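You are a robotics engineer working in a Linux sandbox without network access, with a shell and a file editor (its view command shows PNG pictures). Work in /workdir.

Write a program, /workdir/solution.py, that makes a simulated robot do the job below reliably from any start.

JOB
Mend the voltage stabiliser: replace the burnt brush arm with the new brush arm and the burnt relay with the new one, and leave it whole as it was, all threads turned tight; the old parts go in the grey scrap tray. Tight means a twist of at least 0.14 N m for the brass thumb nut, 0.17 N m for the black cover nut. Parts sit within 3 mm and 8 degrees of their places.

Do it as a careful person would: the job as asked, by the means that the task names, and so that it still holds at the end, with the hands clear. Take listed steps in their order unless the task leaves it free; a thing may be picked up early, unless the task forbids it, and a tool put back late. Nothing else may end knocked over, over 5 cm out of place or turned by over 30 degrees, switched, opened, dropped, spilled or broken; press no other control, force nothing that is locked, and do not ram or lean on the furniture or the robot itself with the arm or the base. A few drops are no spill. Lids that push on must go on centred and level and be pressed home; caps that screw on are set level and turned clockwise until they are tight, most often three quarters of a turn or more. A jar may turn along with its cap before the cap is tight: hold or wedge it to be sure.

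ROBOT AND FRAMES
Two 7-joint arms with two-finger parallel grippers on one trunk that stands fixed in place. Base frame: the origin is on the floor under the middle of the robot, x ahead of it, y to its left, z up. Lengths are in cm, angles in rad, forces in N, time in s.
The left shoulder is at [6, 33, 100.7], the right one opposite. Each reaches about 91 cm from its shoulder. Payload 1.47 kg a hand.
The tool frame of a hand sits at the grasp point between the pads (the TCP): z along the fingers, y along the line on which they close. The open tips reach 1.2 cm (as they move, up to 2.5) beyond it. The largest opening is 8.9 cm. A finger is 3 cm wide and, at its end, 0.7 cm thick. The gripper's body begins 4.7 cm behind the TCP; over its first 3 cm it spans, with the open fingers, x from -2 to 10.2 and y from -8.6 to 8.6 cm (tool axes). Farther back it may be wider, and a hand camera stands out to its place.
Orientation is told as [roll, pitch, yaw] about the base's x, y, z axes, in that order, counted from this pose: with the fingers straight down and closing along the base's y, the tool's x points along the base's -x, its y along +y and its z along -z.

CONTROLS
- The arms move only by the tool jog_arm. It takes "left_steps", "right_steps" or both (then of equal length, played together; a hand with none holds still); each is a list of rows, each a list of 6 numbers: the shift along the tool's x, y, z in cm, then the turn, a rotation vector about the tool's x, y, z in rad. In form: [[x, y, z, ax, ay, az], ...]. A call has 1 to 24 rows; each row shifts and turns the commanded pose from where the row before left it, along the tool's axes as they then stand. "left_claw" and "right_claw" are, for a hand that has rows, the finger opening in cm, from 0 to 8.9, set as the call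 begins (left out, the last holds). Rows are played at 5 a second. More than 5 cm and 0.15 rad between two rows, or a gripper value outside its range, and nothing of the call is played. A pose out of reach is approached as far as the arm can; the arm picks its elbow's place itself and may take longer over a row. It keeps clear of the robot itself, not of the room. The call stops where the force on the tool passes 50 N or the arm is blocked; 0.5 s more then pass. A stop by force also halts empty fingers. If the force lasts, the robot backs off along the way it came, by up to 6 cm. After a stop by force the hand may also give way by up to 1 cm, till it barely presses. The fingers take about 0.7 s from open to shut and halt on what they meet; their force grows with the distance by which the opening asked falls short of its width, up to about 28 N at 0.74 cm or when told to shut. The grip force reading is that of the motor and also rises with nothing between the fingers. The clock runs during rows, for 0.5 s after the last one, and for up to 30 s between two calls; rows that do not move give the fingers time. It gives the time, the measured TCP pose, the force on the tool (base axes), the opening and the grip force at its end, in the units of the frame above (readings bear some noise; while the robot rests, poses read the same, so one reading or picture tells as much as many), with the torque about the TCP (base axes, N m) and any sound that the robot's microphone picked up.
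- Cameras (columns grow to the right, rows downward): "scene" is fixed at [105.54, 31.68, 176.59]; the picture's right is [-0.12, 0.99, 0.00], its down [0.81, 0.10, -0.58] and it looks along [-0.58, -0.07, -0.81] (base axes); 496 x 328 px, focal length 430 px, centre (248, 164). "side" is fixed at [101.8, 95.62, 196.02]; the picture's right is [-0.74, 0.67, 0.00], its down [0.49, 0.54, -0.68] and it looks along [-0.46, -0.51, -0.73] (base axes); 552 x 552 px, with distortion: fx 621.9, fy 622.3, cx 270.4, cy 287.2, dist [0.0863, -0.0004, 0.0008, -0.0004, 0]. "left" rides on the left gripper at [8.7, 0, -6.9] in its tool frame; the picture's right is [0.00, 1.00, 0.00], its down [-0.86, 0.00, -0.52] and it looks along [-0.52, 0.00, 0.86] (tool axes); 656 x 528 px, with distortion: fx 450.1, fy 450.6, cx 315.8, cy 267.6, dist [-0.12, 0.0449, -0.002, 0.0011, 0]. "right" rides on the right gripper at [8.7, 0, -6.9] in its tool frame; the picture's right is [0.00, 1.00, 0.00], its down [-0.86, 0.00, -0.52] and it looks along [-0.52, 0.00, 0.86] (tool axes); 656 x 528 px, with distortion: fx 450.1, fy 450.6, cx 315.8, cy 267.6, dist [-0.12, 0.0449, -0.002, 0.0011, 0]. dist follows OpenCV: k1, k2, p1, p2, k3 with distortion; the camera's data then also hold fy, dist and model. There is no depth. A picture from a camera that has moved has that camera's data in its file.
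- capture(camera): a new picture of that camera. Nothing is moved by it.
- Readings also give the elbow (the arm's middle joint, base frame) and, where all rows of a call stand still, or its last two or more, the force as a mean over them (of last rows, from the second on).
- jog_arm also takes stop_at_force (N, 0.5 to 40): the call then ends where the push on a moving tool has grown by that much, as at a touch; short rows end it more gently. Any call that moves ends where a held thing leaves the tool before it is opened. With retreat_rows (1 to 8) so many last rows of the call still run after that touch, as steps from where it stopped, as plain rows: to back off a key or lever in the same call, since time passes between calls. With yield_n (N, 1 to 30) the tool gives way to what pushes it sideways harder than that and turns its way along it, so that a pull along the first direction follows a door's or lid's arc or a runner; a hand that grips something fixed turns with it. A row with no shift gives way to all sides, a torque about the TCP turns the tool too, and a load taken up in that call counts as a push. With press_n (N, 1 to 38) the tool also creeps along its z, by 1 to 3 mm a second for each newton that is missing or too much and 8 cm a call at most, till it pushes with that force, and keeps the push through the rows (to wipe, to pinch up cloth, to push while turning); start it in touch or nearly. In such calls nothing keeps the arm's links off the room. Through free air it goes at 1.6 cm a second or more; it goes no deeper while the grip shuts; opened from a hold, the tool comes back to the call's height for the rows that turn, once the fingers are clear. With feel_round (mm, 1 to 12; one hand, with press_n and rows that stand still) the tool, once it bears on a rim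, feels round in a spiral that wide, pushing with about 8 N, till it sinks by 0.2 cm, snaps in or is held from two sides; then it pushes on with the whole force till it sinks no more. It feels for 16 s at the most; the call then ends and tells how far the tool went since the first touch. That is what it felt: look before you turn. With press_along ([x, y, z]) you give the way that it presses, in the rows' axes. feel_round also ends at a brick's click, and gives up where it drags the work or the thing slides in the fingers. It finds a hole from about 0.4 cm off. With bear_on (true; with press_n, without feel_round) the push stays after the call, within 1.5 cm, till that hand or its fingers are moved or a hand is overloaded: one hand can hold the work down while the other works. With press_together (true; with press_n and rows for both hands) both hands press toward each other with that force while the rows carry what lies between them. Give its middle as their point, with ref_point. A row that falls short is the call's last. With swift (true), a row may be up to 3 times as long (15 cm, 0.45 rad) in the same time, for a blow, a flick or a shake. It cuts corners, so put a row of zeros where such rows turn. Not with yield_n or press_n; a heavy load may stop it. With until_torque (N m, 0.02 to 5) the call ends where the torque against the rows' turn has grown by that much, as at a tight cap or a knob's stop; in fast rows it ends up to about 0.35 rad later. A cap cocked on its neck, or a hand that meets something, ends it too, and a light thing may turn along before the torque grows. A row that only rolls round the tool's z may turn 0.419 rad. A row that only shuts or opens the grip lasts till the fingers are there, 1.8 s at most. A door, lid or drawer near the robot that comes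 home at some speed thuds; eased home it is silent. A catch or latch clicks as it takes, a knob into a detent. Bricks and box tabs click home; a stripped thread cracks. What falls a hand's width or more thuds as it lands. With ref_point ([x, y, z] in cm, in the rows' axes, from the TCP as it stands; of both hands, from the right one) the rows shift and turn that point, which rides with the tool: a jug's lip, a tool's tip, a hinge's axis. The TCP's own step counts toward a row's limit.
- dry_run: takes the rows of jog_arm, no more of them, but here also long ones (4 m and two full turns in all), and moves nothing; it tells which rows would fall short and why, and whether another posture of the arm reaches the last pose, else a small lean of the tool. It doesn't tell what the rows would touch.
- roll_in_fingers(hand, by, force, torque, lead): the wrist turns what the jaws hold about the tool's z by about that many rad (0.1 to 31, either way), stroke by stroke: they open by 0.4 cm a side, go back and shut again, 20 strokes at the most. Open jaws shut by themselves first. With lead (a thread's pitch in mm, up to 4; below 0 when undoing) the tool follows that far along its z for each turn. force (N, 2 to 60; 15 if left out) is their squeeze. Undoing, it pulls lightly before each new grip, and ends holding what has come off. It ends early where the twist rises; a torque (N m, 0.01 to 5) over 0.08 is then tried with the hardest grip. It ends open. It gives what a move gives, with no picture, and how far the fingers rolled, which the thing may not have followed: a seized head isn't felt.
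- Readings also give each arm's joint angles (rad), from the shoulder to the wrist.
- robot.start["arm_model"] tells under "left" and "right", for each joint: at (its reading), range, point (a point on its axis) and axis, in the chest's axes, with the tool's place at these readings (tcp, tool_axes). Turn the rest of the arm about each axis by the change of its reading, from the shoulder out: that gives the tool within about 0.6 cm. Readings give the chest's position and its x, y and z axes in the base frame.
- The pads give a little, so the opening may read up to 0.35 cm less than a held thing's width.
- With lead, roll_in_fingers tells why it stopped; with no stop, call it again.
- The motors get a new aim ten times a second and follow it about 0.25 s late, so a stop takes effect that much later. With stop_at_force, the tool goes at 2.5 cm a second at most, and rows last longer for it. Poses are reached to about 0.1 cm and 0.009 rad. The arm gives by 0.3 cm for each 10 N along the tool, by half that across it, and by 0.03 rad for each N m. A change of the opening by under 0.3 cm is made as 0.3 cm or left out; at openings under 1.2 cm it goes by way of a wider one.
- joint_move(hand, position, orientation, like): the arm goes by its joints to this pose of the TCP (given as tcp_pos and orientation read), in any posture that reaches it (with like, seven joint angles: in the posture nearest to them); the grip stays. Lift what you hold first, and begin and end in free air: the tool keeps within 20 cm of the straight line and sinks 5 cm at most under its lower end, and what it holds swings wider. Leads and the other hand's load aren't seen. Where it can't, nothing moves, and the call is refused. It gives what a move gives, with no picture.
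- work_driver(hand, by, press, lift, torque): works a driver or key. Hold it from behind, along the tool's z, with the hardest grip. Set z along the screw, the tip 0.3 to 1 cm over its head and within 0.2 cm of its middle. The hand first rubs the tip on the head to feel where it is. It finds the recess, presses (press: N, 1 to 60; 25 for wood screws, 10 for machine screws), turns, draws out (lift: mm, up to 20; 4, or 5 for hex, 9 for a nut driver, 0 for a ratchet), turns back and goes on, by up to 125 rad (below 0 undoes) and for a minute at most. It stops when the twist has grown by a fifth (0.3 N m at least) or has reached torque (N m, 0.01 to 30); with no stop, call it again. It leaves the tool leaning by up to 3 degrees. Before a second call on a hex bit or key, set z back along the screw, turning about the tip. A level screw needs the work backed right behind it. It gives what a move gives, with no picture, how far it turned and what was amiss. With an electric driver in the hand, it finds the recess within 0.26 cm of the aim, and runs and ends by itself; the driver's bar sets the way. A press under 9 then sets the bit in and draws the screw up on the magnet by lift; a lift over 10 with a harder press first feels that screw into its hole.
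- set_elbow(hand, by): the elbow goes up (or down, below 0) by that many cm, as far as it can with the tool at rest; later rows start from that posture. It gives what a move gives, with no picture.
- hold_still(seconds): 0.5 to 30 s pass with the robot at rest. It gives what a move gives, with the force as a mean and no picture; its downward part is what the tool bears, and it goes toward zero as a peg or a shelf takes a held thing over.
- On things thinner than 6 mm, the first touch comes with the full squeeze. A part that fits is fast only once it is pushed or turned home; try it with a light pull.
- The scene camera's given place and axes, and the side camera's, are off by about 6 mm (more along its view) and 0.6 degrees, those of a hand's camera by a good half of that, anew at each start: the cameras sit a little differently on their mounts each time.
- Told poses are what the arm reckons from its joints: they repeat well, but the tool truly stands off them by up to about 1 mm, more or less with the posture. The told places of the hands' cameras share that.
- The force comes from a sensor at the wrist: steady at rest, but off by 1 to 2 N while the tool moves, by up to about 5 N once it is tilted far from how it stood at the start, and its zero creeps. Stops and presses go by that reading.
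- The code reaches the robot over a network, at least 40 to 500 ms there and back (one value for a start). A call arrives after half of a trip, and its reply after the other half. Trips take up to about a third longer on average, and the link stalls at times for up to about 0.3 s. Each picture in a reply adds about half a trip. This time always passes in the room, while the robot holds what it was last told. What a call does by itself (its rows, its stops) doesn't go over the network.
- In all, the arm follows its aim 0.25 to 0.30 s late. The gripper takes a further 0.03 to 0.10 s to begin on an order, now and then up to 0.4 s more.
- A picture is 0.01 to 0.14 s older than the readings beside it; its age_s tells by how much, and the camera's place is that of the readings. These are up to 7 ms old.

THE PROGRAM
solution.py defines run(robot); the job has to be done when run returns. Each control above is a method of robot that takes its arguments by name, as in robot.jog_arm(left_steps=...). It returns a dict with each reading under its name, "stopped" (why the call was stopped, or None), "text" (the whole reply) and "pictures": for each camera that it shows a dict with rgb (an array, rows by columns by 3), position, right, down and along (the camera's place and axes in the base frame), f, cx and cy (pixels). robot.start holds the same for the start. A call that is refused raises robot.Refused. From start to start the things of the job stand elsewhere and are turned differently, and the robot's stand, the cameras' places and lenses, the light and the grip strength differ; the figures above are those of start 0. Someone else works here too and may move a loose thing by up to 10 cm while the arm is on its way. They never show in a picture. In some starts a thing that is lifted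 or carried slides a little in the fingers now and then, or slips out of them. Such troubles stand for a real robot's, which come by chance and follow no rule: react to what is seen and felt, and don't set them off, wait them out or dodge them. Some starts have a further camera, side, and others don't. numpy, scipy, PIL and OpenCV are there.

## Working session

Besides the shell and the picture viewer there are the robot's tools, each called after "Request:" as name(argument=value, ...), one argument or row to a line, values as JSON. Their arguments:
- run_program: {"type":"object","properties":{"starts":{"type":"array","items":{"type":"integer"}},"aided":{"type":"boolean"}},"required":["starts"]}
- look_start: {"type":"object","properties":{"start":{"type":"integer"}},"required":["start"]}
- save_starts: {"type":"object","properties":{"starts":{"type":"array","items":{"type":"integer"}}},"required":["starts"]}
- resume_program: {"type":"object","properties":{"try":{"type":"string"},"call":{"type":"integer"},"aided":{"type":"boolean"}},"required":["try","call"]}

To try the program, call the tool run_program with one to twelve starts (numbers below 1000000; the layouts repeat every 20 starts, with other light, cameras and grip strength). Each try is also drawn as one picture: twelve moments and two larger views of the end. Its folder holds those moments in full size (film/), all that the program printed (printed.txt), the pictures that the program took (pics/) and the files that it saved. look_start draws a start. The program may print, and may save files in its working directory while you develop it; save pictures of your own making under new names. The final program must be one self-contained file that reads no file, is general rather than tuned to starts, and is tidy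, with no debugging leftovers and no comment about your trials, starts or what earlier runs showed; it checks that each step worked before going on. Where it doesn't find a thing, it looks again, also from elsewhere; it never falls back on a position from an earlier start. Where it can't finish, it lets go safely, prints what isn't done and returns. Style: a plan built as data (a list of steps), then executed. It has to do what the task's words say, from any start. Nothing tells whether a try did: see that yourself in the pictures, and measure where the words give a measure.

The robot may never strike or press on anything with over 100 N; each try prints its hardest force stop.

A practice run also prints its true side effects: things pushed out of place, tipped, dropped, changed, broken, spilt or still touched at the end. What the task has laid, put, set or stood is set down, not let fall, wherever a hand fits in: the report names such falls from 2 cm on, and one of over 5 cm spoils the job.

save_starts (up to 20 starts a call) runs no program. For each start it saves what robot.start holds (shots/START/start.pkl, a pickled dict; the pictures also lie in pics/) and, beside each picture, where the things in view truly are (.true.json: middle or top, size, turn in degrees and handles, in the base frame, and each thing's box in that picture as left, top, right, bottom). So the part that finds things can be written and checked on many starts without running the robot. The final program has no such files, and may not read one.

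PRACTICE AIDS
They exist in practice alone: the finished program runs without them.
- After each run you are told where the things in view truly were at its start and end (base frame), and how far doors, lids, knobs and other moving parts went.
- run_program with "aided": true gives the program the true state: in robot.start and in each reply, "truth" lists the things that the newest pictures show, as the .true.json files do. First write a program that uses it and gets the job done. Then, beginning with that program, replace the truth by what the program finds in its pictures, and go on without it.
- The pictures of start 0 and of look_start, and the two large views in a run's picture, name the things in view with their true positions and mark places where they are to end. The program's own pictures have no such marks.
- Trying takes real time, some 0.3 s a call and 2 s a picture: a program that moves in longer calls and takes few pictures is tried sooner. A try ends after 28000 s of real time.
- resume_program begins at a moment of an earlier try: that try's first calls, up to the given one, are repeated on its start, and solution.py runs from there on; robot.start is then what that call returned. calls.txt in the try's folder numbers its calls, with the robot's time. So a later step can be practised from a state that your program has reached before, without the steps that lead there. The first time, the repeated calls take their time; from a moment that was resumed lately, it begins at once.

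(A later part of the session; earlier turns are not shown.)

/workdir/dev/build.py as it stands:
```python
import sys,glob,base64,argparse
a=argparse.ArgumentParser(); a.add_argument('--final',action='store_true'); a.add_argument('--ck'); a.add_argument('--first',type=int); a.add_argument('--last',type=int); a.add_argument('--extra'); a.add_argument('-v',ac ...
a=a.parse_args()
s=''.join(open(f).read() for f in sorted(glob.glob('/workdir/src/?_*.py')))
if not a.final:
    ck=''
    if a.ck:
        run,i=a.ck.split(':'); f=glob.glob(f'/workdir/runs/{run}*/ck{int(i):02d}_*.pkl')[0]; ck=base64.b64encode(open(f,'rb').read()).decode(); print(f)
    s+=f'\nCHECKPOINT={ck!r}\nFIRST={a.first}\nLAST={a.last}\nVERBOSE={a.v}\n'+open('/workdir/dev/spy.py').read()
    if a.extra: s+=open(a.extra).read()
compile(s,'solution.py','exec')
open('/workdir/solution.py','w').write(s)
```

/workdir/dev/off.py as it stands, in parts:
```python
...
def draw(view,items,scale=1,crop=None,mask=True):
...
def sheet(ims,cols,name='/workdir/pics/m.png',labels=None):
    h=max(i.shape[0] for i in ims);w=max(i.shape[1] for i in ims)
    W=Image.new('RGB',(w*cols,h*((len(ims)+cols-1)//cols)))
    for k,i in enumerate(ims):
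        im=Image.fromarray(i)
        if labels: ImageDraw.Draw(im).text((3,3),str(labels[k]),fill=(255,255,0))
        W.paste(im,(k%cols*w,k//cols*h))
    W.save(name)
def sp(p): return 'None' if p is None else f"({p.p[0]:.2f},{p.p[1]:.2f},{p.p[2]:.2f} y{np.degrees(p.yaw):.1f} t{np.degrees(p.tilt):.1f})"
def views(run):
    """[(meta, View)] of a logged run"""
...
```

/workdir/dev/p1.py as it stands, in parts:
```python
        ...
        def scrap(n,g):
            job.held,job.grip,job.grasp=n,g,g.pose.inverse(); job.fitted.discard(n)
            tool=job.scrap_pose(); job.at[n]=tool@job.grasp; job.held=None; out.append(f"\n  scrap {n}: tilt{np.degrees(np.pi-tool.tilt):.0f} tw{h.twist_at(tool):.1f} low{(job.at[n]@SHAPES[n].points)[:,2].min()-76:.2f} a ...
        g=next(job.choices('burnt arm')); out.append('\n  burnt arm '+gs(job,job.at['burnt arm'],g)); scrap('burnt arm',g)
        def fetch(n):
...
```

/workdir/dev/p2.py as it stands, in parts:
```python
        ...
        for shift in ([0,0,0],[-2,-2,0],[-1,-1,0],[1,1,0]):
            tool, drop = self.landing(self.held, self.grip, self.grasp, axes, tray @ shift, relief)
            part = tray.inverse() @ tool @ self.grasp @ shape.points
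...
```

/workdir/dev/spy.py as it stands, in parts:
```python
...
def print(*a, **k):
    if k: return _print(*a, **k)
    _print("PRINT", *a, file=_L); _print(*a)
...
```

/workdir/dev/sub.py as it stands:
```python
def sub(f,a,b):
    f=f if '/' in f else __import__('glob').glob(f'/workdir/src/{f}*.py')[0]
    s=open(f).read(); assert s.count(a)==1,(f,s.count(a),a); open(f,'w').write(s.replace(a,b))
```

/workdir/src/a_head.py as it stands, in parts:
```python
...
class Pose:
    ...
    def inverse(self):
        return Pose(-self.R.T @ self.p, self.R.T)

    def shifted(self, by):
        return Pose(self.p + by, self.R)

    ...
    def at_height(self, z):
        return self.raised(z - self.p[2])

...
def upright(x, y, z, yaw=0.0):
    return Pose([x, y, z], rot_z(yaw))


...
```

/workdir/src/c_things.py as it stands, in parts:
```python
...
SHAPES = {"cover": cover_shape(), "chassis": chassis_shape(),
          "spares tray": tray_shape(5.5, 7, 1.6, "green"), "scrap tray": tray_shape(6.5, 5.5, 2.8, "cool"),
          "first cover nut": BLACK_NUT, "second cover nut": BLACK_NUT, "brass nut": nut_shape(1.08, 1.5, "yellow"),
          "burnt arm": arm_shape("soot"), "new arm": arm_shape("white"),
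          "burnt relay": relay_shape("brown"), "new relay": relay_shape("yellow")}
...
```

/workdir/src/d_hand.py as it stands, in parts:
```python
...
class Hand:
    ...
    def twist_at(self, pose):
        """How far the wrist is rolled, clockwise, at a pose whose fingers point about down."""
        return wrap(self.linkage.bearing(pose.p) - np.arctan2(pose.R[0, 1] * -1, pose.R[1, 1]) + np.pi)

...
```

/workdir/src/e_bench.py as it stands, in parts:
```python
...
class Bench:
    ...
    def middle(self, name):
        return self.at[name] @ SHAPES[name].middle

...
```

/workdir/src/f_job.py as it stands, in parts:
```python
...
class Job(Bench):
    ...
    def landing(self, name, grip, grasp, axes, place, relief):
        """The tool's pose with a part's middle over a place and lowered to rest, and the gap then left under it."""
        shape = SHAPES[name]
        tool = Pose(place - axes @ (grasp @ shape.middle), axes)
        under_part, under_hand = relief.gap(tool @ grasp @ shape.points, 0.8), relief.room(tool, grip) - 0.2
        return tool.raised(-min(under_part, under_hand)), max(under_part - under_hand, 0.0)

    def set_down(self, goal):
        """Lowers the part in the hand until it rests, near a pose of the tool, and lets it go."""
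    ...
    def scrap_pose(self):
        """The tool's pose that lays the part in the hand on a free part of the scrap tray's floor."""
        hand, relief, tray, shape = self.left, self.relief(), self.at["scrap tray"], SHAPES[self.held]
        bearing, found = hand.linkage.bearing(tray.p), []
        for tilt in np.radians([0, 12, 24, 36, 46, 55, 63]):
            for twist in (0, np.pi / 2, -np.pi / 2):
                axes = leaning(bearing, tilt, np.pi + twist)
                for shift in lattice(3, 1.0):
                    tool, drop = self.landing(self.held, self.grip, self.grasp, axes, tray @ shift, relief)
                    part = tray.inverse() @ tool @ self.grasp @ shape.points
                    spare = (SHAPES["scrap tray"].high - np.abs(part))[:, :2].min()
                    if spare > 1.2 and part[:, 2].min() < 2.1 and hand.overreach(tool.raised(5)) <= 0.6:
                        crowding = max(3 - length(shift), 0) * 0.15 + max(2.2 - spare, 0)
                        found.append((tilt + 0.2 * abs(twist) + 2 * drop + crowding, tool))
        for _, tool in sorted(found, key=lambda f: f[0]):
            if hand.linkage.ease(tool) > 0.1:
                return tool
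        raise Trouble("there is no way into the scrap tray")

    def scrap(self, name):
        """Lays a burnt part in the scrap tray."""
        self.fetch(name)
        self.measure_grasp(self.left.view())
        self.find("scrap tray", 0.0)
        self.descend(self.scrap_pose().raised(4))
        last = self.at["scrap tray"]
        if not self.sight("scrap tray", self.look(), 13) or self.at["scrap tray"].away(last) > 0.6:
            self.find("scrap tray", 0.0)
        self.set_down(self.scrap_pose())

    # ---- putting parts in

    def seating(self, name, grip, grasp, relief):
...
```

```bash
cd /workdir/dev; python - <<'EOF'
from sub import sub
sub('f_',"found.append((tilt + 0.2 * abs(twist) + 2 * drop + crowding, tool))","found.append((tilt + 0.2 * abs(twist) + part[:, 2].min() + crowding, tool))")
sub('f_',"tool, drop = self.landing(self.held, self.grip, self.grasp, axes, tray @ shift, relief)","tool, _ = self.landing(self.held, self.grip, self.grasp, axes, tray @ shift, relief)")
sub('f_',"""        self.set_down(self.scrap_pose())
""","""        self.set_down(self.scrap_pose())
        lying = upright(*self.middle(name), self.at[name].yaw).at_height(self.level + 0.7)
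        self.at[name] = lying.shifted(-lying.R @ SHAPES[name].middle * [1, 1, 0])
""")
sub('./p1.py',"job.at[n]=tool@job.grasp; job.held=None; out.append(f\"\\n  scrap {n}: tilt{np.degrees(np.pi-tool.tilt):.0f} tw{h.twist_at(tool):.1f} low{(job.at[n]@SHAPES[n].points)[:,2].min()-76:.2f} at{(job.at['scrap tray'].inverse()@job.middle(n)).round(1)}\")","job.at[n]=tool@job.grasp; job.held=None; out.append(f\"\\n  scrap {n}: tilt{np.degrees(np.pi-tool.tilt):.0f} tw{h.twist_at(tool):.1f} low{(job.at[n]@SHAPES[n].points)[:,2].min()-76:.2f} at{(job.at['scrap tray'].inverse()@job.middle(n)).round(1)}\"); lying = upright(*job.middle(n), job.at[n].yaw).at_height(76.7); job.at[n] = lying.shifted(-lying.R @ SHAPES[n].middle * [1, 1, 0])")
EOF
python p1.py 4,5,6,9 | grep "scrap\|FAIL"; cd ..; python dev/build.py
```

```text
  scrap burnt arm: tilt36 tw-0.0 low0.35 at[ 2.  -0.   2.2] 
  scrap burnt relay: tilt36 tw0.0 low0.65 at[-2.   1.   2.8] 
  scrap burnt arm: tilt36 tw0.0 low0.35 at[-1.  -0.   2.2] 
  scrap burnt relay: tilt36 tw0.0 low1.70 at[-2.  -1.   3.9] 
  scrap burnt arm: tilt24 tw0.0 low0.35 at[-1.   0.   1.8] 
  scrap burnt relay: tilt36 tw1.5 low0.90 at[ 2.  -1.   3.3] 
  scrap burnt arm: tilt24 tw0.0 low0.35 at[-1.   1.   1.8] 
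  scrap burnt relay: tilt24 tw1.6 low0.35 at[ 1.  -1.   2.9] 
```

Request:
run_program(
  starts=[7,13],
  aided=true,
)

```text
start 7: the program ran to its end; ended at 557 s after 283 calls; force stops 0; side effects: vs arm old is still touched; picture: runs/023_start7/film.png
truly, at the start (base frame, cm): voltage stabiliser middle [56.5, 15.9, 81.1], turned -91.0 degrees; new brush arm middle [58.5, -3.9, 77.6], turned -96.0 degrees; red steel cover middle [56.5, 15.9, 82.4], turned -91.0 degrees; new relay middle [64.5, -4.5, 78.9], turned -96.0 degrees; black cover nut middle [60.3, 8.8, 85.8], turned -91.0 degrees; black cover nut middle [52.6, 23.0, 85.8], turned -91.0 degrees; scrap top [49.1, -23.1, 76.4], turned -65.0 degrees; green spares tray middle [61.5, -4.1, 76.8], turned -96.0 degrees; grey scrap tray middle [49.1, -23.1, 77.4], turned -65.0 degrees
truly, at the end (base frame, cm): voltage stabiliser middle [56.5, 15.9, 81.1], turned -91.0 degrees; new brush arm middle [58.5, -3.9, 77.6], turned -96.0 degrees; red steel cover middle [55.9, 41.9, 81.6], turned -91.0 degrees; new relay middle [64.5, -4.5, 78.9], turned -96.0 degrees; brass thumb nut middle [44.0, 21.8, 76.7], turned 111.0 degrees; black cover nut middle [42.9, 13.9, 76.8], turned 124.0 degrees; black cover nut middle [42.8, 5.7, 76.8], turned -58.0 degrees; burnt brush arm middle [56.9, 16.9, 84.2], turned -91.0 degrees; burnt relay middle [55.6, 11.1, 80.6], turned -91.0 degrees; scrap top [49.1, -23.1, 76.4], turned -65.0 degrees; green spares tray middle [61.5, -4.1, 76.8], turned -96.0 degrees; soldering iron cord middle [77.1, 28.5, 76.7]; large screwdriver middle [86.0, 33.5, 77.1], turned -15.0 degrees; grey scrap tray middle [49.1, -23.1, 77.4], turned -65.0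 degrees; black meter lead middle [82.3, 53.1, 76.3]; steel parts dish middle [82.0, -18.0, 77.0], turned -90.0 degrees
truly, parts that move: iron temperature wheel turns from -125 (shut) to 125 (open) degrees: 25 at the start, 25 to 25 on the way, 25 at the end; nipper handle turns from 0 (shut) to 30 (open) degrees: 29.8 at the start, 29.8 to 29.8 on the way, 29.8 at the end
FAILED ('scrap', 'burnt arm') ValueError("non-broadcastable output operand with shape (1,1) doesn't match the broadcast shape (2,2)")
calls 283 time 556.9

start 13: the program ran to its end; ended at 494 s after 275 calls; force stops 0; side effects: vs arm old is still touched; picture: runs/023_start13/film.png
truly, at the start (base frame, cm): voltage stabiliser middle [52.9, 17.6, 81.1], turned -66.0 degrees; new brush arm middle [43.4, -1.2, 77.6], turned -96.0 degrees; red steel cover middle [52.9, 17.6, 82.4], turned -66.0 degrees; new relay middle [49.4, -1.7, 78.9], turned -96.0 degrees; black cover nut middle [59.5, 12.9, 85.8], turned -66.0 degrees; black cover nut middle [46.4, 22.3, 85.8], turned -66.0 degrees; scrap top [52.5, -17.2, 76.4], turned -68.0 degrees; green spares tray middle [46.4, -1.4, 76.8], turned -96.0 degrees; grey scrap tray middle [52.5, -17.2, 77.4], turned -68.0 degrees; white solvent dish middle [69.0, -24.0, 77.7], turned -90.0 degrees; steel parts dish middle [77.0, -13.0, 77.0], turned -90.0 degrees
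truly, at the end (base frame, cm): voltage stabiliser middle [52.9, 17.6, 81.1], turned -66.0 degrees; new brush arm middle [43.4, -1.2, 77.6], turned -96.0 degrees; red steel cover middle [47.0, 43.9, 81.6], turned -66.0 degrees; new relay middle [49.4, -1.7, 78.9], turned -96.0 degrees; brass thumb nut middle [59.0, 4.9, 76.7], turned -61.0 degrees; black cover nut middle [59.1, 31.8, 76.8], turned -81.0 degrees; black cover nut middle [40.0, 13.0, 76.8], turned -56.0 degrees; burnt brush arm middle [52.9, 18.7, 84.3], turned -65.0 degrees; burnt relay middle [54.2, 12.9, 80.6], turned -66.0 degrees; scrap top [52.5, -17.2, 76.4], turned -68.0 degrees; green spares tray middle [46.4, -1.4, 76.8], turned -96.0 degrees; soldering iron cord middle [72.1, 33.5, 76.7]; large screwdriver middle [81.0, 38.5, 77.1], turned -15.0 degrees; small screwdriver middle [83.3, 34.2, 76.7], turned -18.0 degrees; nipper handle middle [81.5, 39.0, 77.8], turned to 29.8 degrees (shut 0.0, open 30.0); wire nippers middle [80.8, 43.7, 76.7], turned 5.0 degrees
truly, parts that move: iron temperature wheel turns from -125 (shut) to 125 (open) degrees: 25 at the start, 25 to 25 on the way, 25 at the end; nipper handle turns from 0 (shut) to 30 (open) degrees: 29.8 at the start, 29.8 to 29.8 on the way, 29.8 at the end
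FAILED ('scrap', 'burnt arm') ValueError("non-broadcastable output operand with shape (1,1) doesn't match the broadcast shape (2,2)")
calls 275 time 494.1
```

```bash
cd /workdir/dev; python - <<'EOF'
from sub import sub
sub('b_',"J = J[:, [k for k, axis in enumerate(free) if axis in (0, 1, 5)]]","J = J[:, [k for k, axis in enumerate(free) if k < 2 or axis == 5]]")
EOF
cd ..; grep "STEP\|TROUBLE\|cpu" runs/023_start7/log.txt | cut -c1-90; awk '/STEP 4 /,/STEP 5 /' runs/023_start7/log.txt | cut -c1-210 | sed 's/q3,7=//' | awk 'NR<24 || NR>52'
```

```text
STEP 0 ('survey',) call 0 t0 level 76.00 mount [0.0, 0.0, 0.0, 0.0, 0.0, 0.0]
STEP 1 ('calibrate',) call 12 t29.7 level 76.00 mount [0.0, 0.0, 0.0, 0.0, 0.0, 0.0]
     cpu 10.1
STEP 2 ('find_spares',) call 36 t88.5 level 75.92 mount [0.4374, -0.0735, -0.6637, 0.0022,
STEP 3 ('make_room',) call 42 t98.8 level 75.92 mount [0.4374, -0.0735, -0.6637, 0.0022, -
     cpu 2.3
STEP 4 ('take_off', 'first cover nut') call 44 t103.9 level 75.92 mount [0.4374, -0.0735, 
STEP 5 ('take_off', 'second cover nut') call 112 t239.5 level 75.92 mount [0.4374, -0.0735
STEP 6 ('take_off', 'cover') call 180 t371.8 level 75.92 mount [0.4374, -0.0735, -0.6637, 
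STEP 7 ('inspect',) call 202 t407.9 level 75.92 mount [0.4374, -0.0735, -0.6637, 0.0022, -
STEP 8 ('take_off', 'brass nut') call 205 t412.5 level 75.92 mount [0.4374, -0.0735, -0.66
STEP 9 ('scrap', 'burnt arm') call 270 t538.4 level 75.92 mount [0.4374, -0.0735, -0.6637,
STEP 4 ('take_off', 'first cover nut') call 44 t103.9 level 75.92 mount [0.4374, -0.0735, -0.6637, 0.0022, -0.0036, -0.0029]
  #45 t110.2 look_at>travel  steps=24:[0.04,-0.02,-0.05,0,0,3.23] claw=7.0 -> l p[56.46,15.99,94.9] F[0.1,0.1,-0.1] Tz0.0 w6.95 0.187,-1.705  
  #46 t111.6 look_at>travel  steps=3:[0,-0.01,0,0,0,0.27] claw=7.0 -> l p[56.44,15.97,94.9] F[0.2,0.3,0.0] Tz0.01 w6.95 0.213,-1.96  
  #47 t111.6 look>view capture camera=left ->   
     match cover n5 (56.56,16.05,75.92 y89.0 t0.0) -> (56.56,16.04,75.92 y89.0 t0.0) mid[56.56, 16.04, 86.82] g0.88
  #48 t113.8 descend>travel  steps=5:[-1.02,7.88,2.47,0,0.01,0.48] claw=3.44 -> l p[52.54,23.04,92.41] F[0.2,-0.2,0.3] Tz0.0 w3.49 0.199,-2.585  
  #49 t115.6 descend>feel  steps=5:[-0.02,-0.06,2.05,0,0,0.01] stop_at_force=7 -> l p[52.62,22.98,90.38] F[0.2,0.2,0.2] Tz0.0 w3.49 0.199,-2.587  
  #50 t115.6 look>view capture camera=left ->   
     match cover n5 (56.56,16.04,75.92 y89.0 t0.0) -> (56.47,16.06,75.92 y89.0 t0.0) mid[56.47, 16.06, 86.82] g0.89
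  #51 t117.2 reach>move  steps=2:[0.08,0.05,0,0,0,-0.0] -> l p[52.51,22.99,90.35] F[0.3,0.0,0.3] Tz0.0 w3.49 0.199,-2.576  
  #52 t119.4 reach>feel  steps=7:[-0.01,0,2.52,0.01,0,0.0] stop_at_force=6 -> l p[52.47,23.0,87.81] F[0.1,0.0,0.1] Tz-0.01 w3.49 0.199,-2.567  
  #53 t120.7 unscrew>weigh  steps=3:[0,0,0,0,0,0.0] -> l p[52.48,23.0,87.85] F[0.12,0.01,0.05] Tz-0.01 w3.49 0.199,-2.567  
  #54 t121.9 shut_on>claw  steps=1:[0,0,0,0,0,0.0] claw=0.0 -> l p[52.49,22.99,87.85] F[0.21,-0.34,0.34] Tz-0.11 w2.29 0.199,-2.58  
  #55 t126.1 unscrew>roll  steps=17:[0,0,-0.28,0,0,-5.18] -> l p[52.53,23.1,87.91] F[3.15,2.05,-1.41] Tz-0.01 w2.29 -0.117,2.574  
  #56 t127.8 fetch>unscrew  steps=4:[0,0,-0.3,0,0,0.0] -> l p[52.53,23.11,87.92] F[6.25,0.24,-7.2] Tz-0.01 w2.29 -0.117,2.571  
  #57 t128.8 fetch>unscrew  steps=1:[0,0,0.3,0,0,0.0] -> l p[52.53,23.11,87.92] F[3.3,1.1,-1.7] Tz-0.01 w2.29 -0.117,2.571  
  #58 t129.8 fetch>unscrew  steps=1:[0,0,0.2,0,0,0.0] -> l p[52.53,23.11,87.92] F[1.0,2.1,0.0] Tz0.03 w2.29 -0.115,2.571  
  #59 t131.0 unscrew>claw  steps=1:[0,0,0,0,0,0.0] claw=3.44 -> l p[52.49,22.98,87.9] F[0.57,0.82,-0.06] Tz0.0 w3.4 -0.113,2.564  
  #60 t134.5 wind_back>roll  steps=14:[0,0,0,0,0,5.16] -> l p[52.47,22.98,87.92] F[0.5,0.1,-0.4] Tz0.0 w3.4 0.22,-2.559  
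  #61 t135.9 unscrew>weigh  steps=3:[0,0,0,0,0,0.0] -> l p[52.49,23.0,87.95] F[0.42,0.0,-0.28] Tz0.0 w3.4 0.22,-2.557  
  #62 t137.1 shut_on>claw  steps=1:[0,0,0,0,0,0.0] claw=0.0 -> l p[52.49,22.98,87.98] F[0.38,0.05,-0.23] Tz0.0 w2.35 0.22,-2.557  
  #63 t141.3 unscrew>roll  steps=17:[0,0,-0.28,0,0,-5.16] -> l p[52.52,23.1,88.05] F[2.5,1.92,-2.38] Tz0.03 w2.31 -0.094,2.564  
  #64 t142.2 fetch>unscrew  steps=1:[0,0,0.2,0,0,0.0] -> l p[52.52,23.1,88.05] F[1.9,2.0,-1.3] Tz0.03 w2.31 -0.093,2.559  
  #94 t202.6 wind_back>roll  steps=14:[0,0,0,0,0,5.16] -> l p[52.49,23.09,88.34] F[0.2,0.3,0.1] Tz-0.01 w3.4 0.255,-2.56  
  #95 t204.0 unscrew>weigh  steps=3:[0,0,0,0,0,0.0] -> l p[52.49,23.08,88.34] F[0.1,0.26,0.13] Tz0.0 w3.4 0.255,-2.559  
  #96 t205.4 shut_on>claw  steps=1:[0,0,0,0,0,0.0] claw=0.0 -> l p[52.52,22.99,88.36] F[0.86,-1.14,0.11] Tz-0.03 w2.35 0.255,-2.559  
  #97 t209.5 unscrew>roll  steps=17:[0,0,-0.28,0,0,-5.16] -> l p[52.54,23.1,88.41] F[5.15,-0.05,-3.26] Tz0.01 w2.35 -0.054,2.564  
  #98 t210.5 fetch>unscrew  steps=1:[0,0,0.2,0,0,0.0] -> l p[52.55,23.1,88.41] F[2.7,1.6,-0.9] Tz0.03 w2.35 -0.052,2.562  
  #99 t211.7 unscrew>claw  steps=1:[0,0,0,0,0,0.0] claw=3.44 -> l p[52.54,22.98,88.42] F[0.69,0.86,-0.56] Tz-0.01 w3.44 -0.051,2.564  
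  #100 t215.3 wind_back>roll  steps=14:[0,0,0,0,0,5.16] -> l p[52.47,23.02,88.44] F[0.2,0.2,-0.2] Tz0.0 w3.44 0.257,-2.564  
  #101 t216.4 wind_back>move  steps=2:[-0.04,-0.04,0.16,0,0,0.0] -> l p[52.57,23.06,88.29] F[0.3,0.0,0.1] Tz-0.01 w3.44 0.255,-2.567  
  #102 t217.8 unscrew>weigh  steps=3:[0,0,0,0,0,0.0] -> l p[52.56,23.06,88.29] F[0.34,-0.06,-0.01] Tz-0.01 w3.44 0.255,-2.567  
  #103 t219.0 shut_on>claw  steps=1:[0,0,0,0,0,0.0] claw=0.0 -> l p[52.57,23.01,88.29] F[0.72,-0.76,0.02] Tz-0.02 w2.39 0.257,-2.567  
  #104 t223.2 unscrew>roll  steps=17:[0,0,-0.28,0,0,-5.17] -> l p[52.55,23.06,88.61] F[0.35,0.28,-0.11] Tz0.0 w2.39 -0.058,2.562  
  #105 t224.8 fetch>unscrew  steps=4:[0,0,-0.3,0,0,0.0] -> l p[52.55,23.05,88.92] F[0.28,0.31,-0.32] Tz0.0 w2.39 -0.058,2.564  
  #106 t226.4 lift_out>feel  steps=4:[0,-0.01,-1.6,0,0,0.0] stop_at_force=9 -> l p[52.59,23.05,90.55] F[0.0,0.3,-0.3] Tz-0.01 w2.39 -0.058,2.564  
  #107 t231.8 descend>travel  steps=23:[-13.04,1.64,9.08,0,0,2.99] -> l p[42.75,5.87,81.47] F[0.5,0.2,-0.3] Tz0.0 w2.39 0.171,0.042  
  #108 t232.8 descend>feel  steps=1:[0.14,-0.11,0.44,0,0,-0.0] stop_at_force=7 -> l p[43.02,5.94,81.09] F[0.2,0.0,0.0] Tz0.01 w2.39 0.168,0.042  
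  #109 t234.1 set_down>weigh  steps=3:[0,0,0,0,0,0.0] -> l p[42.99,5.94,81.09] F[0.1,-0.01,-0.06] Tz0.01 w2.39 0.169,0.042  
  #110 t236.1 set_down>feel  steps=6:[-0.01,0.09,1.76,0,0,-0.0] stop_at_force=4 -> l p[42.97,5.79,79.3] F[0.2,0.2,0.1] Tz-0.01 w2.39 0.164,0.063  
  #111 t238.3 set_down>feel  steps=14:[-0.08,-0.04,1.67,0,0,0.01] stop_at_force=3.0 -> l p[42.89,5.78,78.84] F[0.3,0.4,0.0] Tz0.01 w2.39 0.162,0.068 STOP stopped in row 7 (left hand): the force on the tool
  #112 t239.5 let_go>claw  steps=1:[0,0,0,0,0,0.0] claw=3.44 -> l p[42.89,5.78,78.84] F[0.42,0.36,-0.17] Tz0.01 w3.4 0.162,0.068  
STEP 5 ('take_off', 'second cover nut') call 112 t239.5 level 75.92 mount [0.4374, -0.0735, -0.6637, 0.0022, -0.0036, -0.0029]
```

```bash
cd /workdir; python dev/build.py --ck 023_start7:9; sed -n '268,273p' runs/023_start7/calls.txt | cut -c1-150; grep -n "#269\|#270\|#271" runs/023_start7/log.txt | cut -c1-120
```

```text
/workdir/runs/023_start7/ck09_270.pkl
268 535.4 s jog_arm
269 537.2 s jog_arm
270 538.4 s jog_arm
271 540.5 s jog_arm
272 541.8 s jog_arm
273 544.0 s jog_arm
351:  #269 t537.2 set_down>feel  steps=14:[0.09,0.05,1.64,0,0,-0.0] stop_at_force=3.0 -> l p[44.02,21.91,78.84] F[0.6,0.
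352:  #270 t538.4 let_go>claw  steps=1:[0,0,0,0,0,0.0] claw=3.26 -> l p[44.02,21.92,78.84] F[0.47,0.29,-0.2] Tz0.0 w3.23
354:  #271 t540.5 travel>move  steps=7:[0,-0.03,-8.46,0,0,0.0] -> l p[44.0,22.0,87.33] F[0.4,0.1,-0.5] Tz0.0 w3.23 q3,7=
```

Request:
resume_program(
  try="023_start7",
  call=270,
  aided=true,
)

```text
start 7: the program ran to its end; ended at 738 s after 129 calls; force stops 0; side effects: none; picture: runs/024_start7/film.png
truly, at the start (base frame, cm): voltage stabiliser middle [56.5, 15.9, 81.1], turned -91.0 degrees; new brush arm middle [58.5, -3.9, 77.6], turned -96.0 degrees; red steel cover middle [56.5, 15.9, 82.4], turned -91.0 degrees; new relay middle [64.5, -4.5, 78.9], turned -96.0 degrees; black cover nut middle [60.3, 8.8, 85.8], turned -91.0 degrees; black cover nut middle [52.6, 23.0, 85.8], turned -91.0 degrees; scrap top [49.1, -23.1, 76.4], turned -65.0 degrees; green spares tray middle [61.5, -4.1, 76.8], turned -96.0 degrees; grey scrap tray middle [49.1, -23.1, 77.4], turned -65.0 degrees
truly, at the end (base frame, cm): voltage stabiliser middle [56.5, 15.9, 81.1], turned -91.0 degrees; new brush arm middle [56.9, 16.9, 81.8], turned -91.0 degrees; red steel cover middle [55.9, 41.9, 81.6], turned -91.0 degrees; new relay middle [64.5, -4.5, 78.9], turned -96.0 degrees; brass thumb nut middle [44.0, 21.8, 76.7], turned 111.0 degrees; black cover nut middle [42.9, 13.9, 76.8], turned 124.0 degrees; black cover nut middle [42.8, 5.7, 76.8], turned -58.0 degrees; burnt brush arm middle [49.5, -21.8, 77.0], turned -53.0 degrees; burnt relay middle [55.6, 11.1, 80.6], turned -91.0 degrees; scrap top [49.1, -23.1, 76.4], turned -65.0 degrees
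truly, parts that move: nipper handle turns from 0 (shut) to 30 (open) degrees: 29.8 at the start, 29.8 to 29.8 on the way, 29.8 at the end; bench outlet switch turns from -12 (shut) to 12 (open) degrees: -12 at the start, -12 to -12 on the way, -12 at the end
T#329 the fingers met something on their way to the brass nut
T#342 the fingers met something on their way to the brass nut
T#355 the fingers met something on their way to the brass nut
T#368 the fingers met something on their way to the brass nut
T#381 the fingers met something on their way to the brass nut
T#394 the fingers met something on their way to the brass nut
GAVE UP 11 ('screw_on', 'brass nut') the fingers met something on their way to the brass nut
calls 399 time 737.9
```

```bash
cd /workdir; cat > dev/lg.sh <<'EOF'
#!/bin/sh
# lg.sh RUN FROM TO : compact log between call numbers
awk -v a=$2 -v b=$3 '/^  #[0-9]+ /{n=substr($1,2)+0} n>=a&&n<=b' /workdir/runs/$1*/log.txt | grep -v "capture" | sed 's/ q3,7=[-0-9.]*,/ q/; s/steps=//; s/stop_at_force/saf/; s/stopped in row [0-9]* ([a-z]* hand)://; s/; the commanded pose is now the measured one//; s/the force on the tool.*//; s/-> l /> /; s/  */ /g; s/ mount .*//; s/0,0,0,0,0,0.0/0/; s/,0,0,-\?0.0\]/]/' | cut -c1-${4:-200}
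EOF
chmod +x dev/lg.sh; dev/lg.sh 024_start7 0 330
```

```text
STEP 9 ('scrap', 'burnt arm') call 270 t0 level 75.92
 #271 t540.5 travel>move 7:[0,-0.03,-8.46] > p[43.99,22.01,87.31] F[0.4,0.1,-0.5] Tz0.0 w3.23 q-1.48 
 #272 t541.8 travel>move 2:[0,0,-1.93] > p[44.03,21.98,89.25] F[0.4,-0.1,-0.5] Tz0.0 w3.23 q-1.454 
 #273 t544.0 look_at>travel 7:[0.76,-13.78,-5.68,0,0,0.2] claw=7.0 > p[56.47,15.92,94.84] F[0.2,0.1,-0.5] Tz0.0 w7.03 q-1.93 
 TRUE voltage stabiliser 56.5 15.9 81.1 -91.0 0
 TRUE new brush arm 58.5 -3.9 77.6 -96.0 0
 TRUE red steel cover 55.9 41.9 81.6 -91.0 0
 TRUE new relay 64.5 -4.5 78.9 -96.0 0
 TRUE brass thumb nut 44.0 21.8 76.7 111.0 0
 TRUE black cover nut 42.9 13.9 76.8 124.0 0
 TRUE black cover nut 42.8 5.7 76.8 -58.0 0
 TRUE burnt brush arm 56.9 16.9 81.8 -91.0 1
 TRUE burnt relay 55.6 11.1 80.6 -91.0 0
 TRUE green spares tray 61.5 -4.1 76.8 -96.0 0
 match chassis n5 (56.54,16.04,75.92 y-91.0 t0.0) -> (56.55,16.02,75.92 y-91.0 t0.0) mid[56.55, 16.02, 76.34] g0.70
 #275 t546.3 descend>travel 5:[-1.88,0.17,6.22,0,0,-0.49] claw=2.7 > p[56.87,17.85,88.61] F[0.5,0.1,-0.3] Tz0.0 w2.73 q-1.56 
 #276 t547.7 descend>feel 3:[0.08,-0.04,1.02] saf=7 > p[56.9,17.74,87.65] F[0.5,0.2,-0.3] Tz0.0 w2.73 q-1.571 
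 match chassis n5 (56.55,16.02,75.92 y-91.0 t0.0) -> (56.55,16.03,75.92 y-91.0 t0.0) mid[56.55, 16.03, 76.34] g0.64
 #278 t549.4 reach>move 2:[-0.04,-0.04,0] > p[57.01,17.77,87.66] F[0.4,0.2,-0.5] Tz-0.01 w2.73 q-1.573 
 #279 t551.9 reach>feel 9:[-0.01,0.06,3.34] saf=6 > p[56.85,17.77,84.35] F[0.4,0.1,-0.3] Tz0.01 w2.73 q-1.592 
 #280 t552.9 reach>settle 1:[-0.01,-0.09,0.03] > p[56.97,17.77,84.36] F[0.4,0.2,-0.2] Tz0.0 w2.73 q-1.593 
 #281 t554.3 shut_on>claw 1:[0] claw=0.0 > p[56.97,17.79,84.31] F[0.27,0.29,-0.46] Tz0.0 w1.6 q-1.597 
 #282 t556.5 lift_out>feel 7:[-0.01,-0.01,-2.45] saf=9 > p[56.97,17.81,86.83] F[0.3,0.1,-0.7] Tz0.0 w1.6 q-1.566 
 TRUE burnt brush arm 56.9 16.9 84.4 -91.0 1
 match burnt arm n4 (57.06,18.59,84.03 y-91.0 t0.3) -> (57.06,18.61,84.09 y-91.0 t0.7) mid[57.03, 17.06, 84.57] g0.68
 #284 t558.1 travel>move 2:[0,0,-0.7] > p[56.91,17.81,87.43] F[0.3,0.1,-0.6] Tz0.0 w1.6 q-1.571 
 #285 t562.1 look_at>travel 16:[35.17,19.66,-2.64,0.02,0.08,-0.67] > p[48.08,-22.23,91.21] F[0.3,0.3,-0.6] Tz0.01 w1.6 q-0.25 
 TRUE burnt brush arm 48.7 -23.2 88.9 -53.0 4
 TRUE grey scrap tray 49.1 -23.1 77.4 -65.0 0
 match scrap tray n5 (48.99,-23.16,75.92 y115.0 t0.0) -> (49.31,-22.99,75.92 y115.1 t0.0) mid[49.31, -22.99, 76.09] g0.98
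 #287 t564.4 descend>travel 4:[-0.67,-1.58,7.57,0,-0.09,-0.01] > p[49.23,-21.05,83.66] F[0.3,0.3,-0.7] Tz0.0 w1.6 q-0.251 
 TRUE burnt brush arm 49.7 -21.8 81.2 -52.0 1
 match scrap tray n5 (49.31,-22.99,75.92 y115.1 t0.0) -> (49.28,-22.98,75.92 y115.1 t0.0) mid[49.28, -22.98, 76.09] g0.63
 match scrap tray n6 (49.31,-22.05,75.92 y115.1 t0.0) -> (49.28,-22.98,75.92 y-64.9 t0.0) mid[49.28, -22.98, 76.09] g0.63
 match scrap tray n5 (49.28,-22.98,75.92 y-64.9 t0.0) -> (49.28,-22.98,75.92 y-64.9 t0.0) mid[49.28, -22.98, 76.09] g0.63
 #289 t566.3 descend>travel 2:[0.01,0.07,1.84,0,0,0.01] > p[49.24,-21.13,81.78] F[0.4,0.1,-0.6] Tz0.01 w1.6 q-0.255 
 #290 t567.7 set_down>weigh 3:[0] > p[49.24,-21.13,81.79] F[0.37,0.06,-0.64] Tz0.0 w1.6 q-0.255 
 #291 t569.8 set_down>feel 6:[-0.06,0.02,1.67,0,0,0.01] saf=4 > p[49.21,-21.1,80.16] F[0.4,0.1,-0.5] Tz0.01 w1.6 q-0.274 
 #292 t572.1 set_down>feel 15:[-0.02,0.01,1.74] saf=3.0 > p[49.19,-21.14,79.62] F[0.4,0.2,0.5] Tz-0.01 w1.6 q-0.274 STOP 
 #293 t573.3 let_go>claw 1:[0] claw=2.7 > p[49.19,-21.14,79.62] F[0.57,0.08,-0.4] Tz-0.01 w2.73 q-0.274 
STEP 10 ('put_on', 'new arm') call 293 t573.3 level 75.92
 #294 t574.9 travel>move 4:[0.02,0.01,-3.66] > p[49.22,-21.09,83.24] F[0.7,0.3,-0.7] Tz0.0 w2.73 q-0.26 
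 #295 t579.1 look_at>travel 16:[-20.34,-31.53,-11.81,0,0,-0.32] claw=7.0 > p[56.56,15.92,95.01] F[0.6,0.3,-0.5] Tz0.01 w7.03 q-0.548 
 match chassis n5 (56.55,16.03,75.92 y-91.0 t0.0) -> (56.55,16.04,75.92 y-91.0 t0.0) mid[56.55, 16.04, 76.34] g0.72
 #297 t582.1 look_at>travel 9:[15.89,11.51,6.2,0,0,0.56] claw=7.0 > p[58.5,-3.9,88.74] F[0.5,0.4,-0.5] Tz0.0 w7.03 q-0.813 
 match new arm n5 (58.78,-2.21,77.32 y-96.3 t0.0) -> (58.80,-2.21,77.32 y-96.4 t0.0) mid[58.62, -3.75, 77.82] g0.94
 #299 t584.4 descend>travel 5:[-0.78,-0.35,3.95,0,0.01,0.52] claw=2.7 > p[58.74,-3.02,84.83] F[0.5,0.2,-0.4] Tz0.0 w2.73 q-1.342 
 #300 t585.8 descend>feel 3:[0.03,0.07,1.47] saf=7 > p[58.64,-3.01,83.36] F[0.6,0.2,-0.1] Tz0.0 w2.73 q-1.346 
 match new arm n5 (58.80,-2.21,77.32 y-96.4 t0.0) -> (58.80,-2.19,77.32 y-96.5 t0.0) mid[58.63, -3.74, 77.82] g0.93
 #302 t587.4 reach>move 2:[0] > p[58.66,-3.01,83.39] F[0.7,0.1,-0.2] Tz0.0 w2.73 q-1.346 
 #303 t590.0 reach>feel 9:[0,0.02,3.34] saf=6 > p[58.59,-3.04,79.98] F[0.6,0.1,0.0] Tz0.0 w2.73 q-1.368 
 #304 t590.9 reach>settle 1:[-0.03,-0.05,-0.07] > p[58.73,-3.06,80.11] F[0.6,0.3,-0.4] Tz0.0 w2.73 q-1.367 
 #305 t591.9 reach>settle 1:[-0.03,0.07,0.04] > p[58.62,-3.05,80.12] F[0.6,0.1,-0.4] Tz-0.01 w2.73 q-1.367 
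 #306 t592.9 reach>settle 1:[-0.02,-0.01,0.04] > p[58.63,-2.96,80.0] F[0.6,0.2,-0.1] Tz0.0 w2.73 q-1.37 
 #307 t594.1 shut_on>claw 1:[0] claw=0.0 > p[58.63,-2.96,80.0] F[0.59,0.11,0.0] Tz0.0 w1.6 q-1.37 
 #308 t595.7 lift_out>feel 4:[0,0,-1.2] saf=9 > p[58.66,-2.98,81.28] F[0.5,0.3,-0.7] Tz0.0 w1.6 q-1.361 
 #309 t596.8 travel>move 2:[0,0,-0.52] > p[58.62,-2.92,81.77] F[0.3,0.4,-0.6] Tz-0.01 w1.6 q-1.36 
 #310 t598.2 travel>move 3:[0,0,-2.23] > p[58.64,-2.98,83.99] F[0.3,0.2,-0.6] Tz0.0 w1.6 q-1.346 
 #311 t600.9 present>travel 9:[-20.66,3.21,-3.66,0,0,-0.09] > p[56.93,17.87,87.67] F[0.5,0.2,-0.5] Tz0.0 w1.6 q-1.557 
 TRUE new brush arm 56.9 16.9 85.3 -91.0 0
 match chassis n5 (56.55,16.04,75.92 y-91.0 t0.0) -> (56.55,16.03,75.92 y-91.0 t0.0) mid[56.55, 16.03, 76.34] g0.70
 #313 t602.5 descend>travel 2:[-0.01,-0.01,-0.03] > p[56.95,17.84,87.67] F[0.6,0.3,-0.6] Tz0.01 w1.6 q-1.557 
 match new arm n4 (56.99,18.60,84.94 y-91.2 t0.1) -> (56.99,18.59,84.96 y-91.2 t0.3) mid[56.95, 17.05, 85.47] g0.78
 match chassis n5 (56.55,16.03,75.92 y-91.0 t0.0) -> (56.55,16.03,75.92 y-91.0 t0.0) mid[56.55, 16.03, 76.34] g0.74
 #315 t604.4 present>move 3:[-0.02,-0.01,0.9] > p[56.98,17.96,86.76] F[0.6,0.2,-0.4] Tz0.01 w1.6 q-1.559 
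 #316 t605.4 present>settle 1:[0.1,0.02,-0.01,0,0,0.01] > p[56.96,17.82,86.77] F[0.3,0.1,-0.5] Tz0.0 w1.6 q-1.557 
 #317 t606.7 present>weigh 3:[0] > p[56.96,17.83,86.77] F[0.35,0.09,-0.49] Tz0.0 w1.6 q-1.557 
 #318 t612.5 thread_on>feel 24:[0.03,0,2.83] saf=3.5 > p[56.97,17.84,84.19] F[0.6,0.3,0.0] Tz0.02 w1.6 q-1.58 STOP 
 #319 t613.6 let_go>claw 1:[0] claw=2.7 > p[56.97,17.84,84.19] F[0.54,0.12,-0.24] Tz0.01 w2.73 q-1.581 
STEP 11 ('screw_on', 'brass nut') call 319 t613.6 level 75.92
 #320 t615.2 travel>move 4:[-0.04,0,-4.45] > p[56.91,17.81,88.64] F[0.5,0.2,-0.6] Tz0.01 w2.73 q-1.527 
 #321 t616.8 look_at>travel 4:[1.88,0.15,-6.3,0,0.01,0.31] claw=7.0 > p[56.57,15.93,94.95] F[0.4,-0.2,-0.6] Tz0.01 w6.95 q-1.731 
 TRUE new brush arm 56.9 16.9 81.8 -91.0 1
 match chassis n5 (56.55,16.03,75.92 y-91.0 t0.0) -> (56.53,16.04,75.92 y-91.0 t0.0) mid[56.53, 16.04, 76.34] g0.76
 #323 t619.4 look_at>travel 7:[-0.86,13.84,6.28,0,0,0.11] claw=7.0 > p[44.05,21.77,88.7] F[0.3,-0.2,-0.5] Tz0.0 w6.95 q-1.592 
 match brass nut n5 (44.09,21.99,75.92 y-34.2 t0.0) -> (44.10,21.98,75.92 y-34.2 t0.0) mid[44.1, 21.98, 76.67] g0.51
 match brass nut n3 (43.89,21.99,75.92 y-34.2 t0.0) -> (44.10,21.98,75.92 y-34.2 t0.0) mid[44.1, 21.98, 76.67] g0.22
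 match brass nut n5 (44.10,21.98,75.92 y-34.2 t0.0) -> (44.10,21.98,75.92 y-34.2 t0.0) mid[44.1, 21.98, 76.67] g0.22
 #325 t621.7 descend>travel 3:[-0.04,0.07,1.37,0,0,-0.24] claw=3.26 > p[44.0,21.88,87.27] F[0.5,0.0,-0.1] Tz0.0 w3.28 q-1.384 
 #326 t624.9 descend>feel 12:[0.05,-0.02,5.93] saf=7 > p[43.94,21.88,81.45] F[0.3,0.0,-0.1] Tz0.02 w3.28 q-1.517 
 match brass nut n5 (44.10,21.98,75.92 y-34.2 t0.0) -> (44.11,22.02,75.92 y-34.2 t0.0) mid[44.11, 22.02, 76.67] g0.76
 #328 t626.5 reach>move 2:[-0.03,-0.11,0,0,0,0.01] > p[44.09,21.92,81.35] F[0.5,0.1,-0.1] Tz0.01 w3.28 q-1.541 
 #329 t628.2 reach>feel 7:[0.04,0.02,2.6] saf=6 > p[44.09,21.91,80.53] F[-0.2,0.5,0.4] Tz0.02 w3.28 q-1.569 STOP 
TROUBLE the fingers met something on their way to the brass nut @ attempt>screw_on>present>fetch_for_seat>take>reach
 #330 t629.6 recover>weigh 3:[0] > p[44.11,21.9,80.55] F[0.55,0.08,-0.33] Tz0.0 w3.28 q-1.571 
```

```bash
cd /workdir; dev/lg.sh 024_start7 330 356 | grep -v match; ls runs/024_start7/film runs/024_start7/pics | head -50; cd dev; python - <<'EOF'
from off import *
V=views('024_start7'); v=[v for v in V if v.m['n']==327][0]
print(sp(v.tool), v.tool.R.round(2))
sheet([draw(v,[(SHAPES['brass nut'].edges,v.m['at']['brass nut'])],1,mask=False), draw([v for v in V if v.m['n']==324][0],[(SHAPES['brass nut'].edges,v.m['at']['brass nut'])],1,mask=False)],2)
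EOF
```

```text
 #330 t629.6 recover>weigh 3:[0] > p[44.11,21.9,80.55] F[0.55,0.08,-0.33] Tz0.0 w3.28 q-1.571 
 #331 t631.7 recover>feel 7:[0.01,0.01,-3.0] saf=15 > p[44.05,21.92,83.62] F[0.4,0.0,-0.4] Tz0.02 w3.28 q-1.466 
 #332 t633.3 travel>move 4:[0.01,0,-3.72] > p[44.12,21.82,87.27] F[0.5,0.0,-0.6] Tz0.01 w3.28 q-1.391 
 #333 t634.6 travel>move 2:[0,0,-1.98] > p[44.1,21.86,89.25] F[0.5,0.3,-0.5] Tz0.0 w3.28 q-1.367 
 #334 t637.0 look_at>travel 7:[3.23,-13.35,-5.7,0,0,0.01] claw=7.0 > p[56.44,15.89,94.97] F[0.4,0.0,-0.2] Tz0.01 w6.95 q-1.618 
 #336 t639.8 look_at>travel 7:[-2.52,13.54,6.34,0,0,0.11] claw=7.0 > p[44.06,21.87,88.59] F[0.8,0.1,-0.1] Tz0.01 w6.95 q-1.489 
 #338 t641.5 descend>travel 2:[0.02,0.02,1.26,0,0,-0.12] claw=3.26 > p[44.0,21.89,87.4] F[0.4,0.2,-0.3] Tz0.01 w3.28 q-1.389 
 #339 t644.9 descend>feel 13:[0.02,-0.04,6.06,0,0,-0.01] saf=7 > p[43.98,21.94,81.26] F[0.4,0.2,-0.3] Tz0.01 w3.28 q-1.525 
 #341 t646.4 reach>move 2:[0.05,-0.07,0] > p[44.09,21.9,81.3] F[0.4,0.0,-0.1] Tz0.01 w3.28 q-1.529 
 #342 t648.0 reach>feel 7:[0.03,0.05,2.57] saf=6 > p[44.01,21.8,80.4] F[0.4,0.2,-0.3] Tz0.01 w3.28 q-1.559 STOP 
TROUBLE the fingers met something on their way to the brass nut @ attempt>screw_on>present>fetch_for_seat>take>reach
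 #343 t649.4 recover>weigh 3:[0] > p[44.03,21.81,80.41] F[0.06,0.07,-0.15] Tz0.01 w3.28 q-1.559 
 #344 t651.6 recover>feel 7:[-0.01,0,-3.0] saf=15 > p[44.08,21.85,83.4] F[0.3,0.2,0.0] Tz-0.01 w3.28 q-1.47 
 #345 t653.2 travel>move 4:[-0.01,0,-3.92] > p[44.07,21.87,87.36] F[0.2,0.3,0.0] Tz0.0 w3.28 q-1.396 
 #346 t654.4 travel>move 2:[0,0,-1.87] > p[44.03,21.84,89.21] F[0.5,0.3,-0.3] Tz0.01 w3.28 q-1.372 
 #347 t656.6 look_at>travel 7:[3.14,-13.42,-5.72,0,0,0.02] claw=7.0 > p[56.51,15.87,94.89] F[0.3,0.1,-0.5] Tz0.01 w6.95 q-1.613 
 #349 t659.3 look_at>travel 7:[-2.51,13.57,6.24,0,0,0.1] claw=7.0 > p[44.08,21.82,88.64] F[0.7,0.1,-0.2] Tz0.0 w6.95 q-1.496 
 #351 t661.0 descend>travel 2:[-0.01,0.08,1.31,0,0,-0.12] claw=3.26 > p[43.95,21.91,87.33] F[0.1,0.1,-0.3] Tz0.01 w3.28 q-1.395 
 #352 t664.2 descend>feel 12:[0.05,-0.06,5.99] saf=7 > p[44.09,21.86,81.36] F[0.6,0.1,-0.2] Tz0.01 w3.28 q-1.525 
 #354 t665.8 reach>move 2:[-0.01,0.08,0] > p[44.0,21.9,81.37] F[0.4,0.0,-0.3] Tz0.0 w3.28 q-1.522 
 #355 t667.4 reach>feel 7:[0.02,-0.01,2.66] saf=6 > p[44.05,21.9,80.57] F[-0.5,0.2,0.5] Tz0.01 w3.28 q-1.569 STOP 
TROUBLE the fingers met something on their way to the brass nut @ attempt>screw_on>present>fetch_for_seat>take>reach
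 #356 t668.8 recover>weigh 3:[0] > p[44.06,21.89,80.58] F[-0.57,0.17,0.27] Tz0.02 w3.28 q-1.569 
runs/024_start7/film:
00_0s.png
01_30s.png
02_74s.png
03_104s.png
04_135s.png
05_171s.png
06_246s.png
07_309s.png
08_385s.png
09_480s.png
10_659s.png
11_738s.png

runs/024_start7/pics:
317_left.json
317_left.png
320_left.json
320_left.png
326_left.json
326_left.png
330_left.json
330_left.png
332_left.json
332_left.png
340_left.json
340_left.png
342_left.json
342_left.png
345_left.json
345_left.png
357_left.json
357_left.png
359_left.json
359_left.png
367_left.json
367_left.png
369_left.json
369_left.png
373_left.json
373_left.png
381_left.json
381_left.png
383_left.json
383_left.png
386_left.json
386_left.png
394_left.json
394_left.png
397_left.json
(43.99,22.01,81.43 y-101.4 t179.8) [[-0.2  -0.98  0.  ]
 [-0.98  0.2  -0.  ]
 [ 0.   -0.   -1.  ]]
```

View /workdir/pics/m.png

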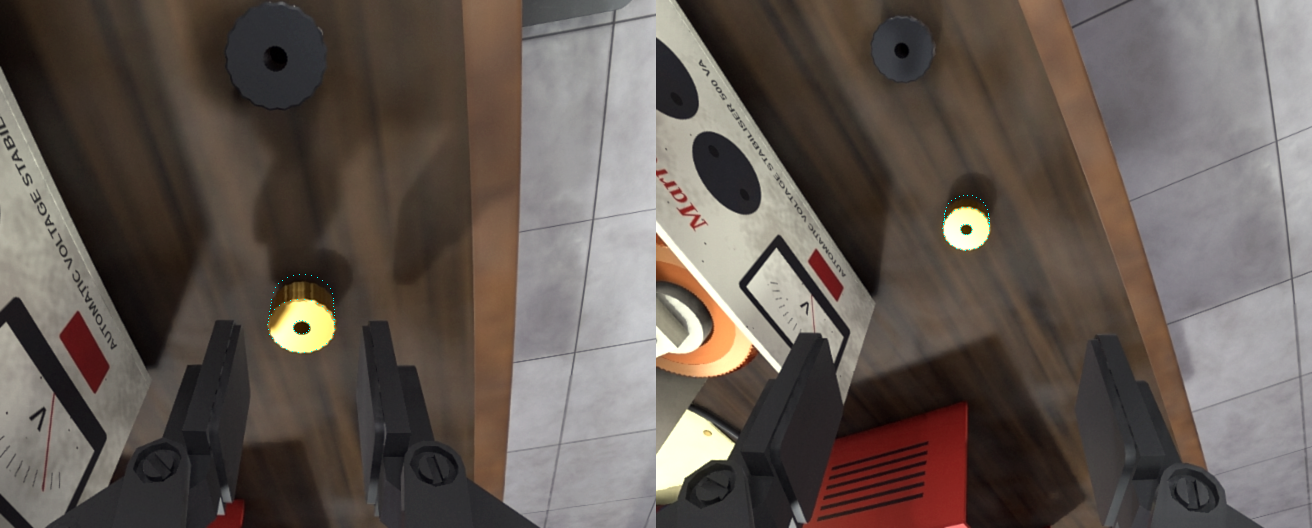

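```bash
cd /workdir; python - <<'EOF'
from PIL import Image
ims=[Image.open(f'runs/024_start7/film/{n}.png') for n in ('04_135s','09_480s','10_659s','08_385s')]
print(ims[0].size)
W=Image.new('RGB',(ims[0].width*2,ims[0].height*2))
for k,i in enumerate(ims): W.paste(i,(k%2*i.width,k//2*i.height))
W.thumbnail((1400,1400)); W.save('pics/m.png')
EOF
```

```text
(640, 400)
```

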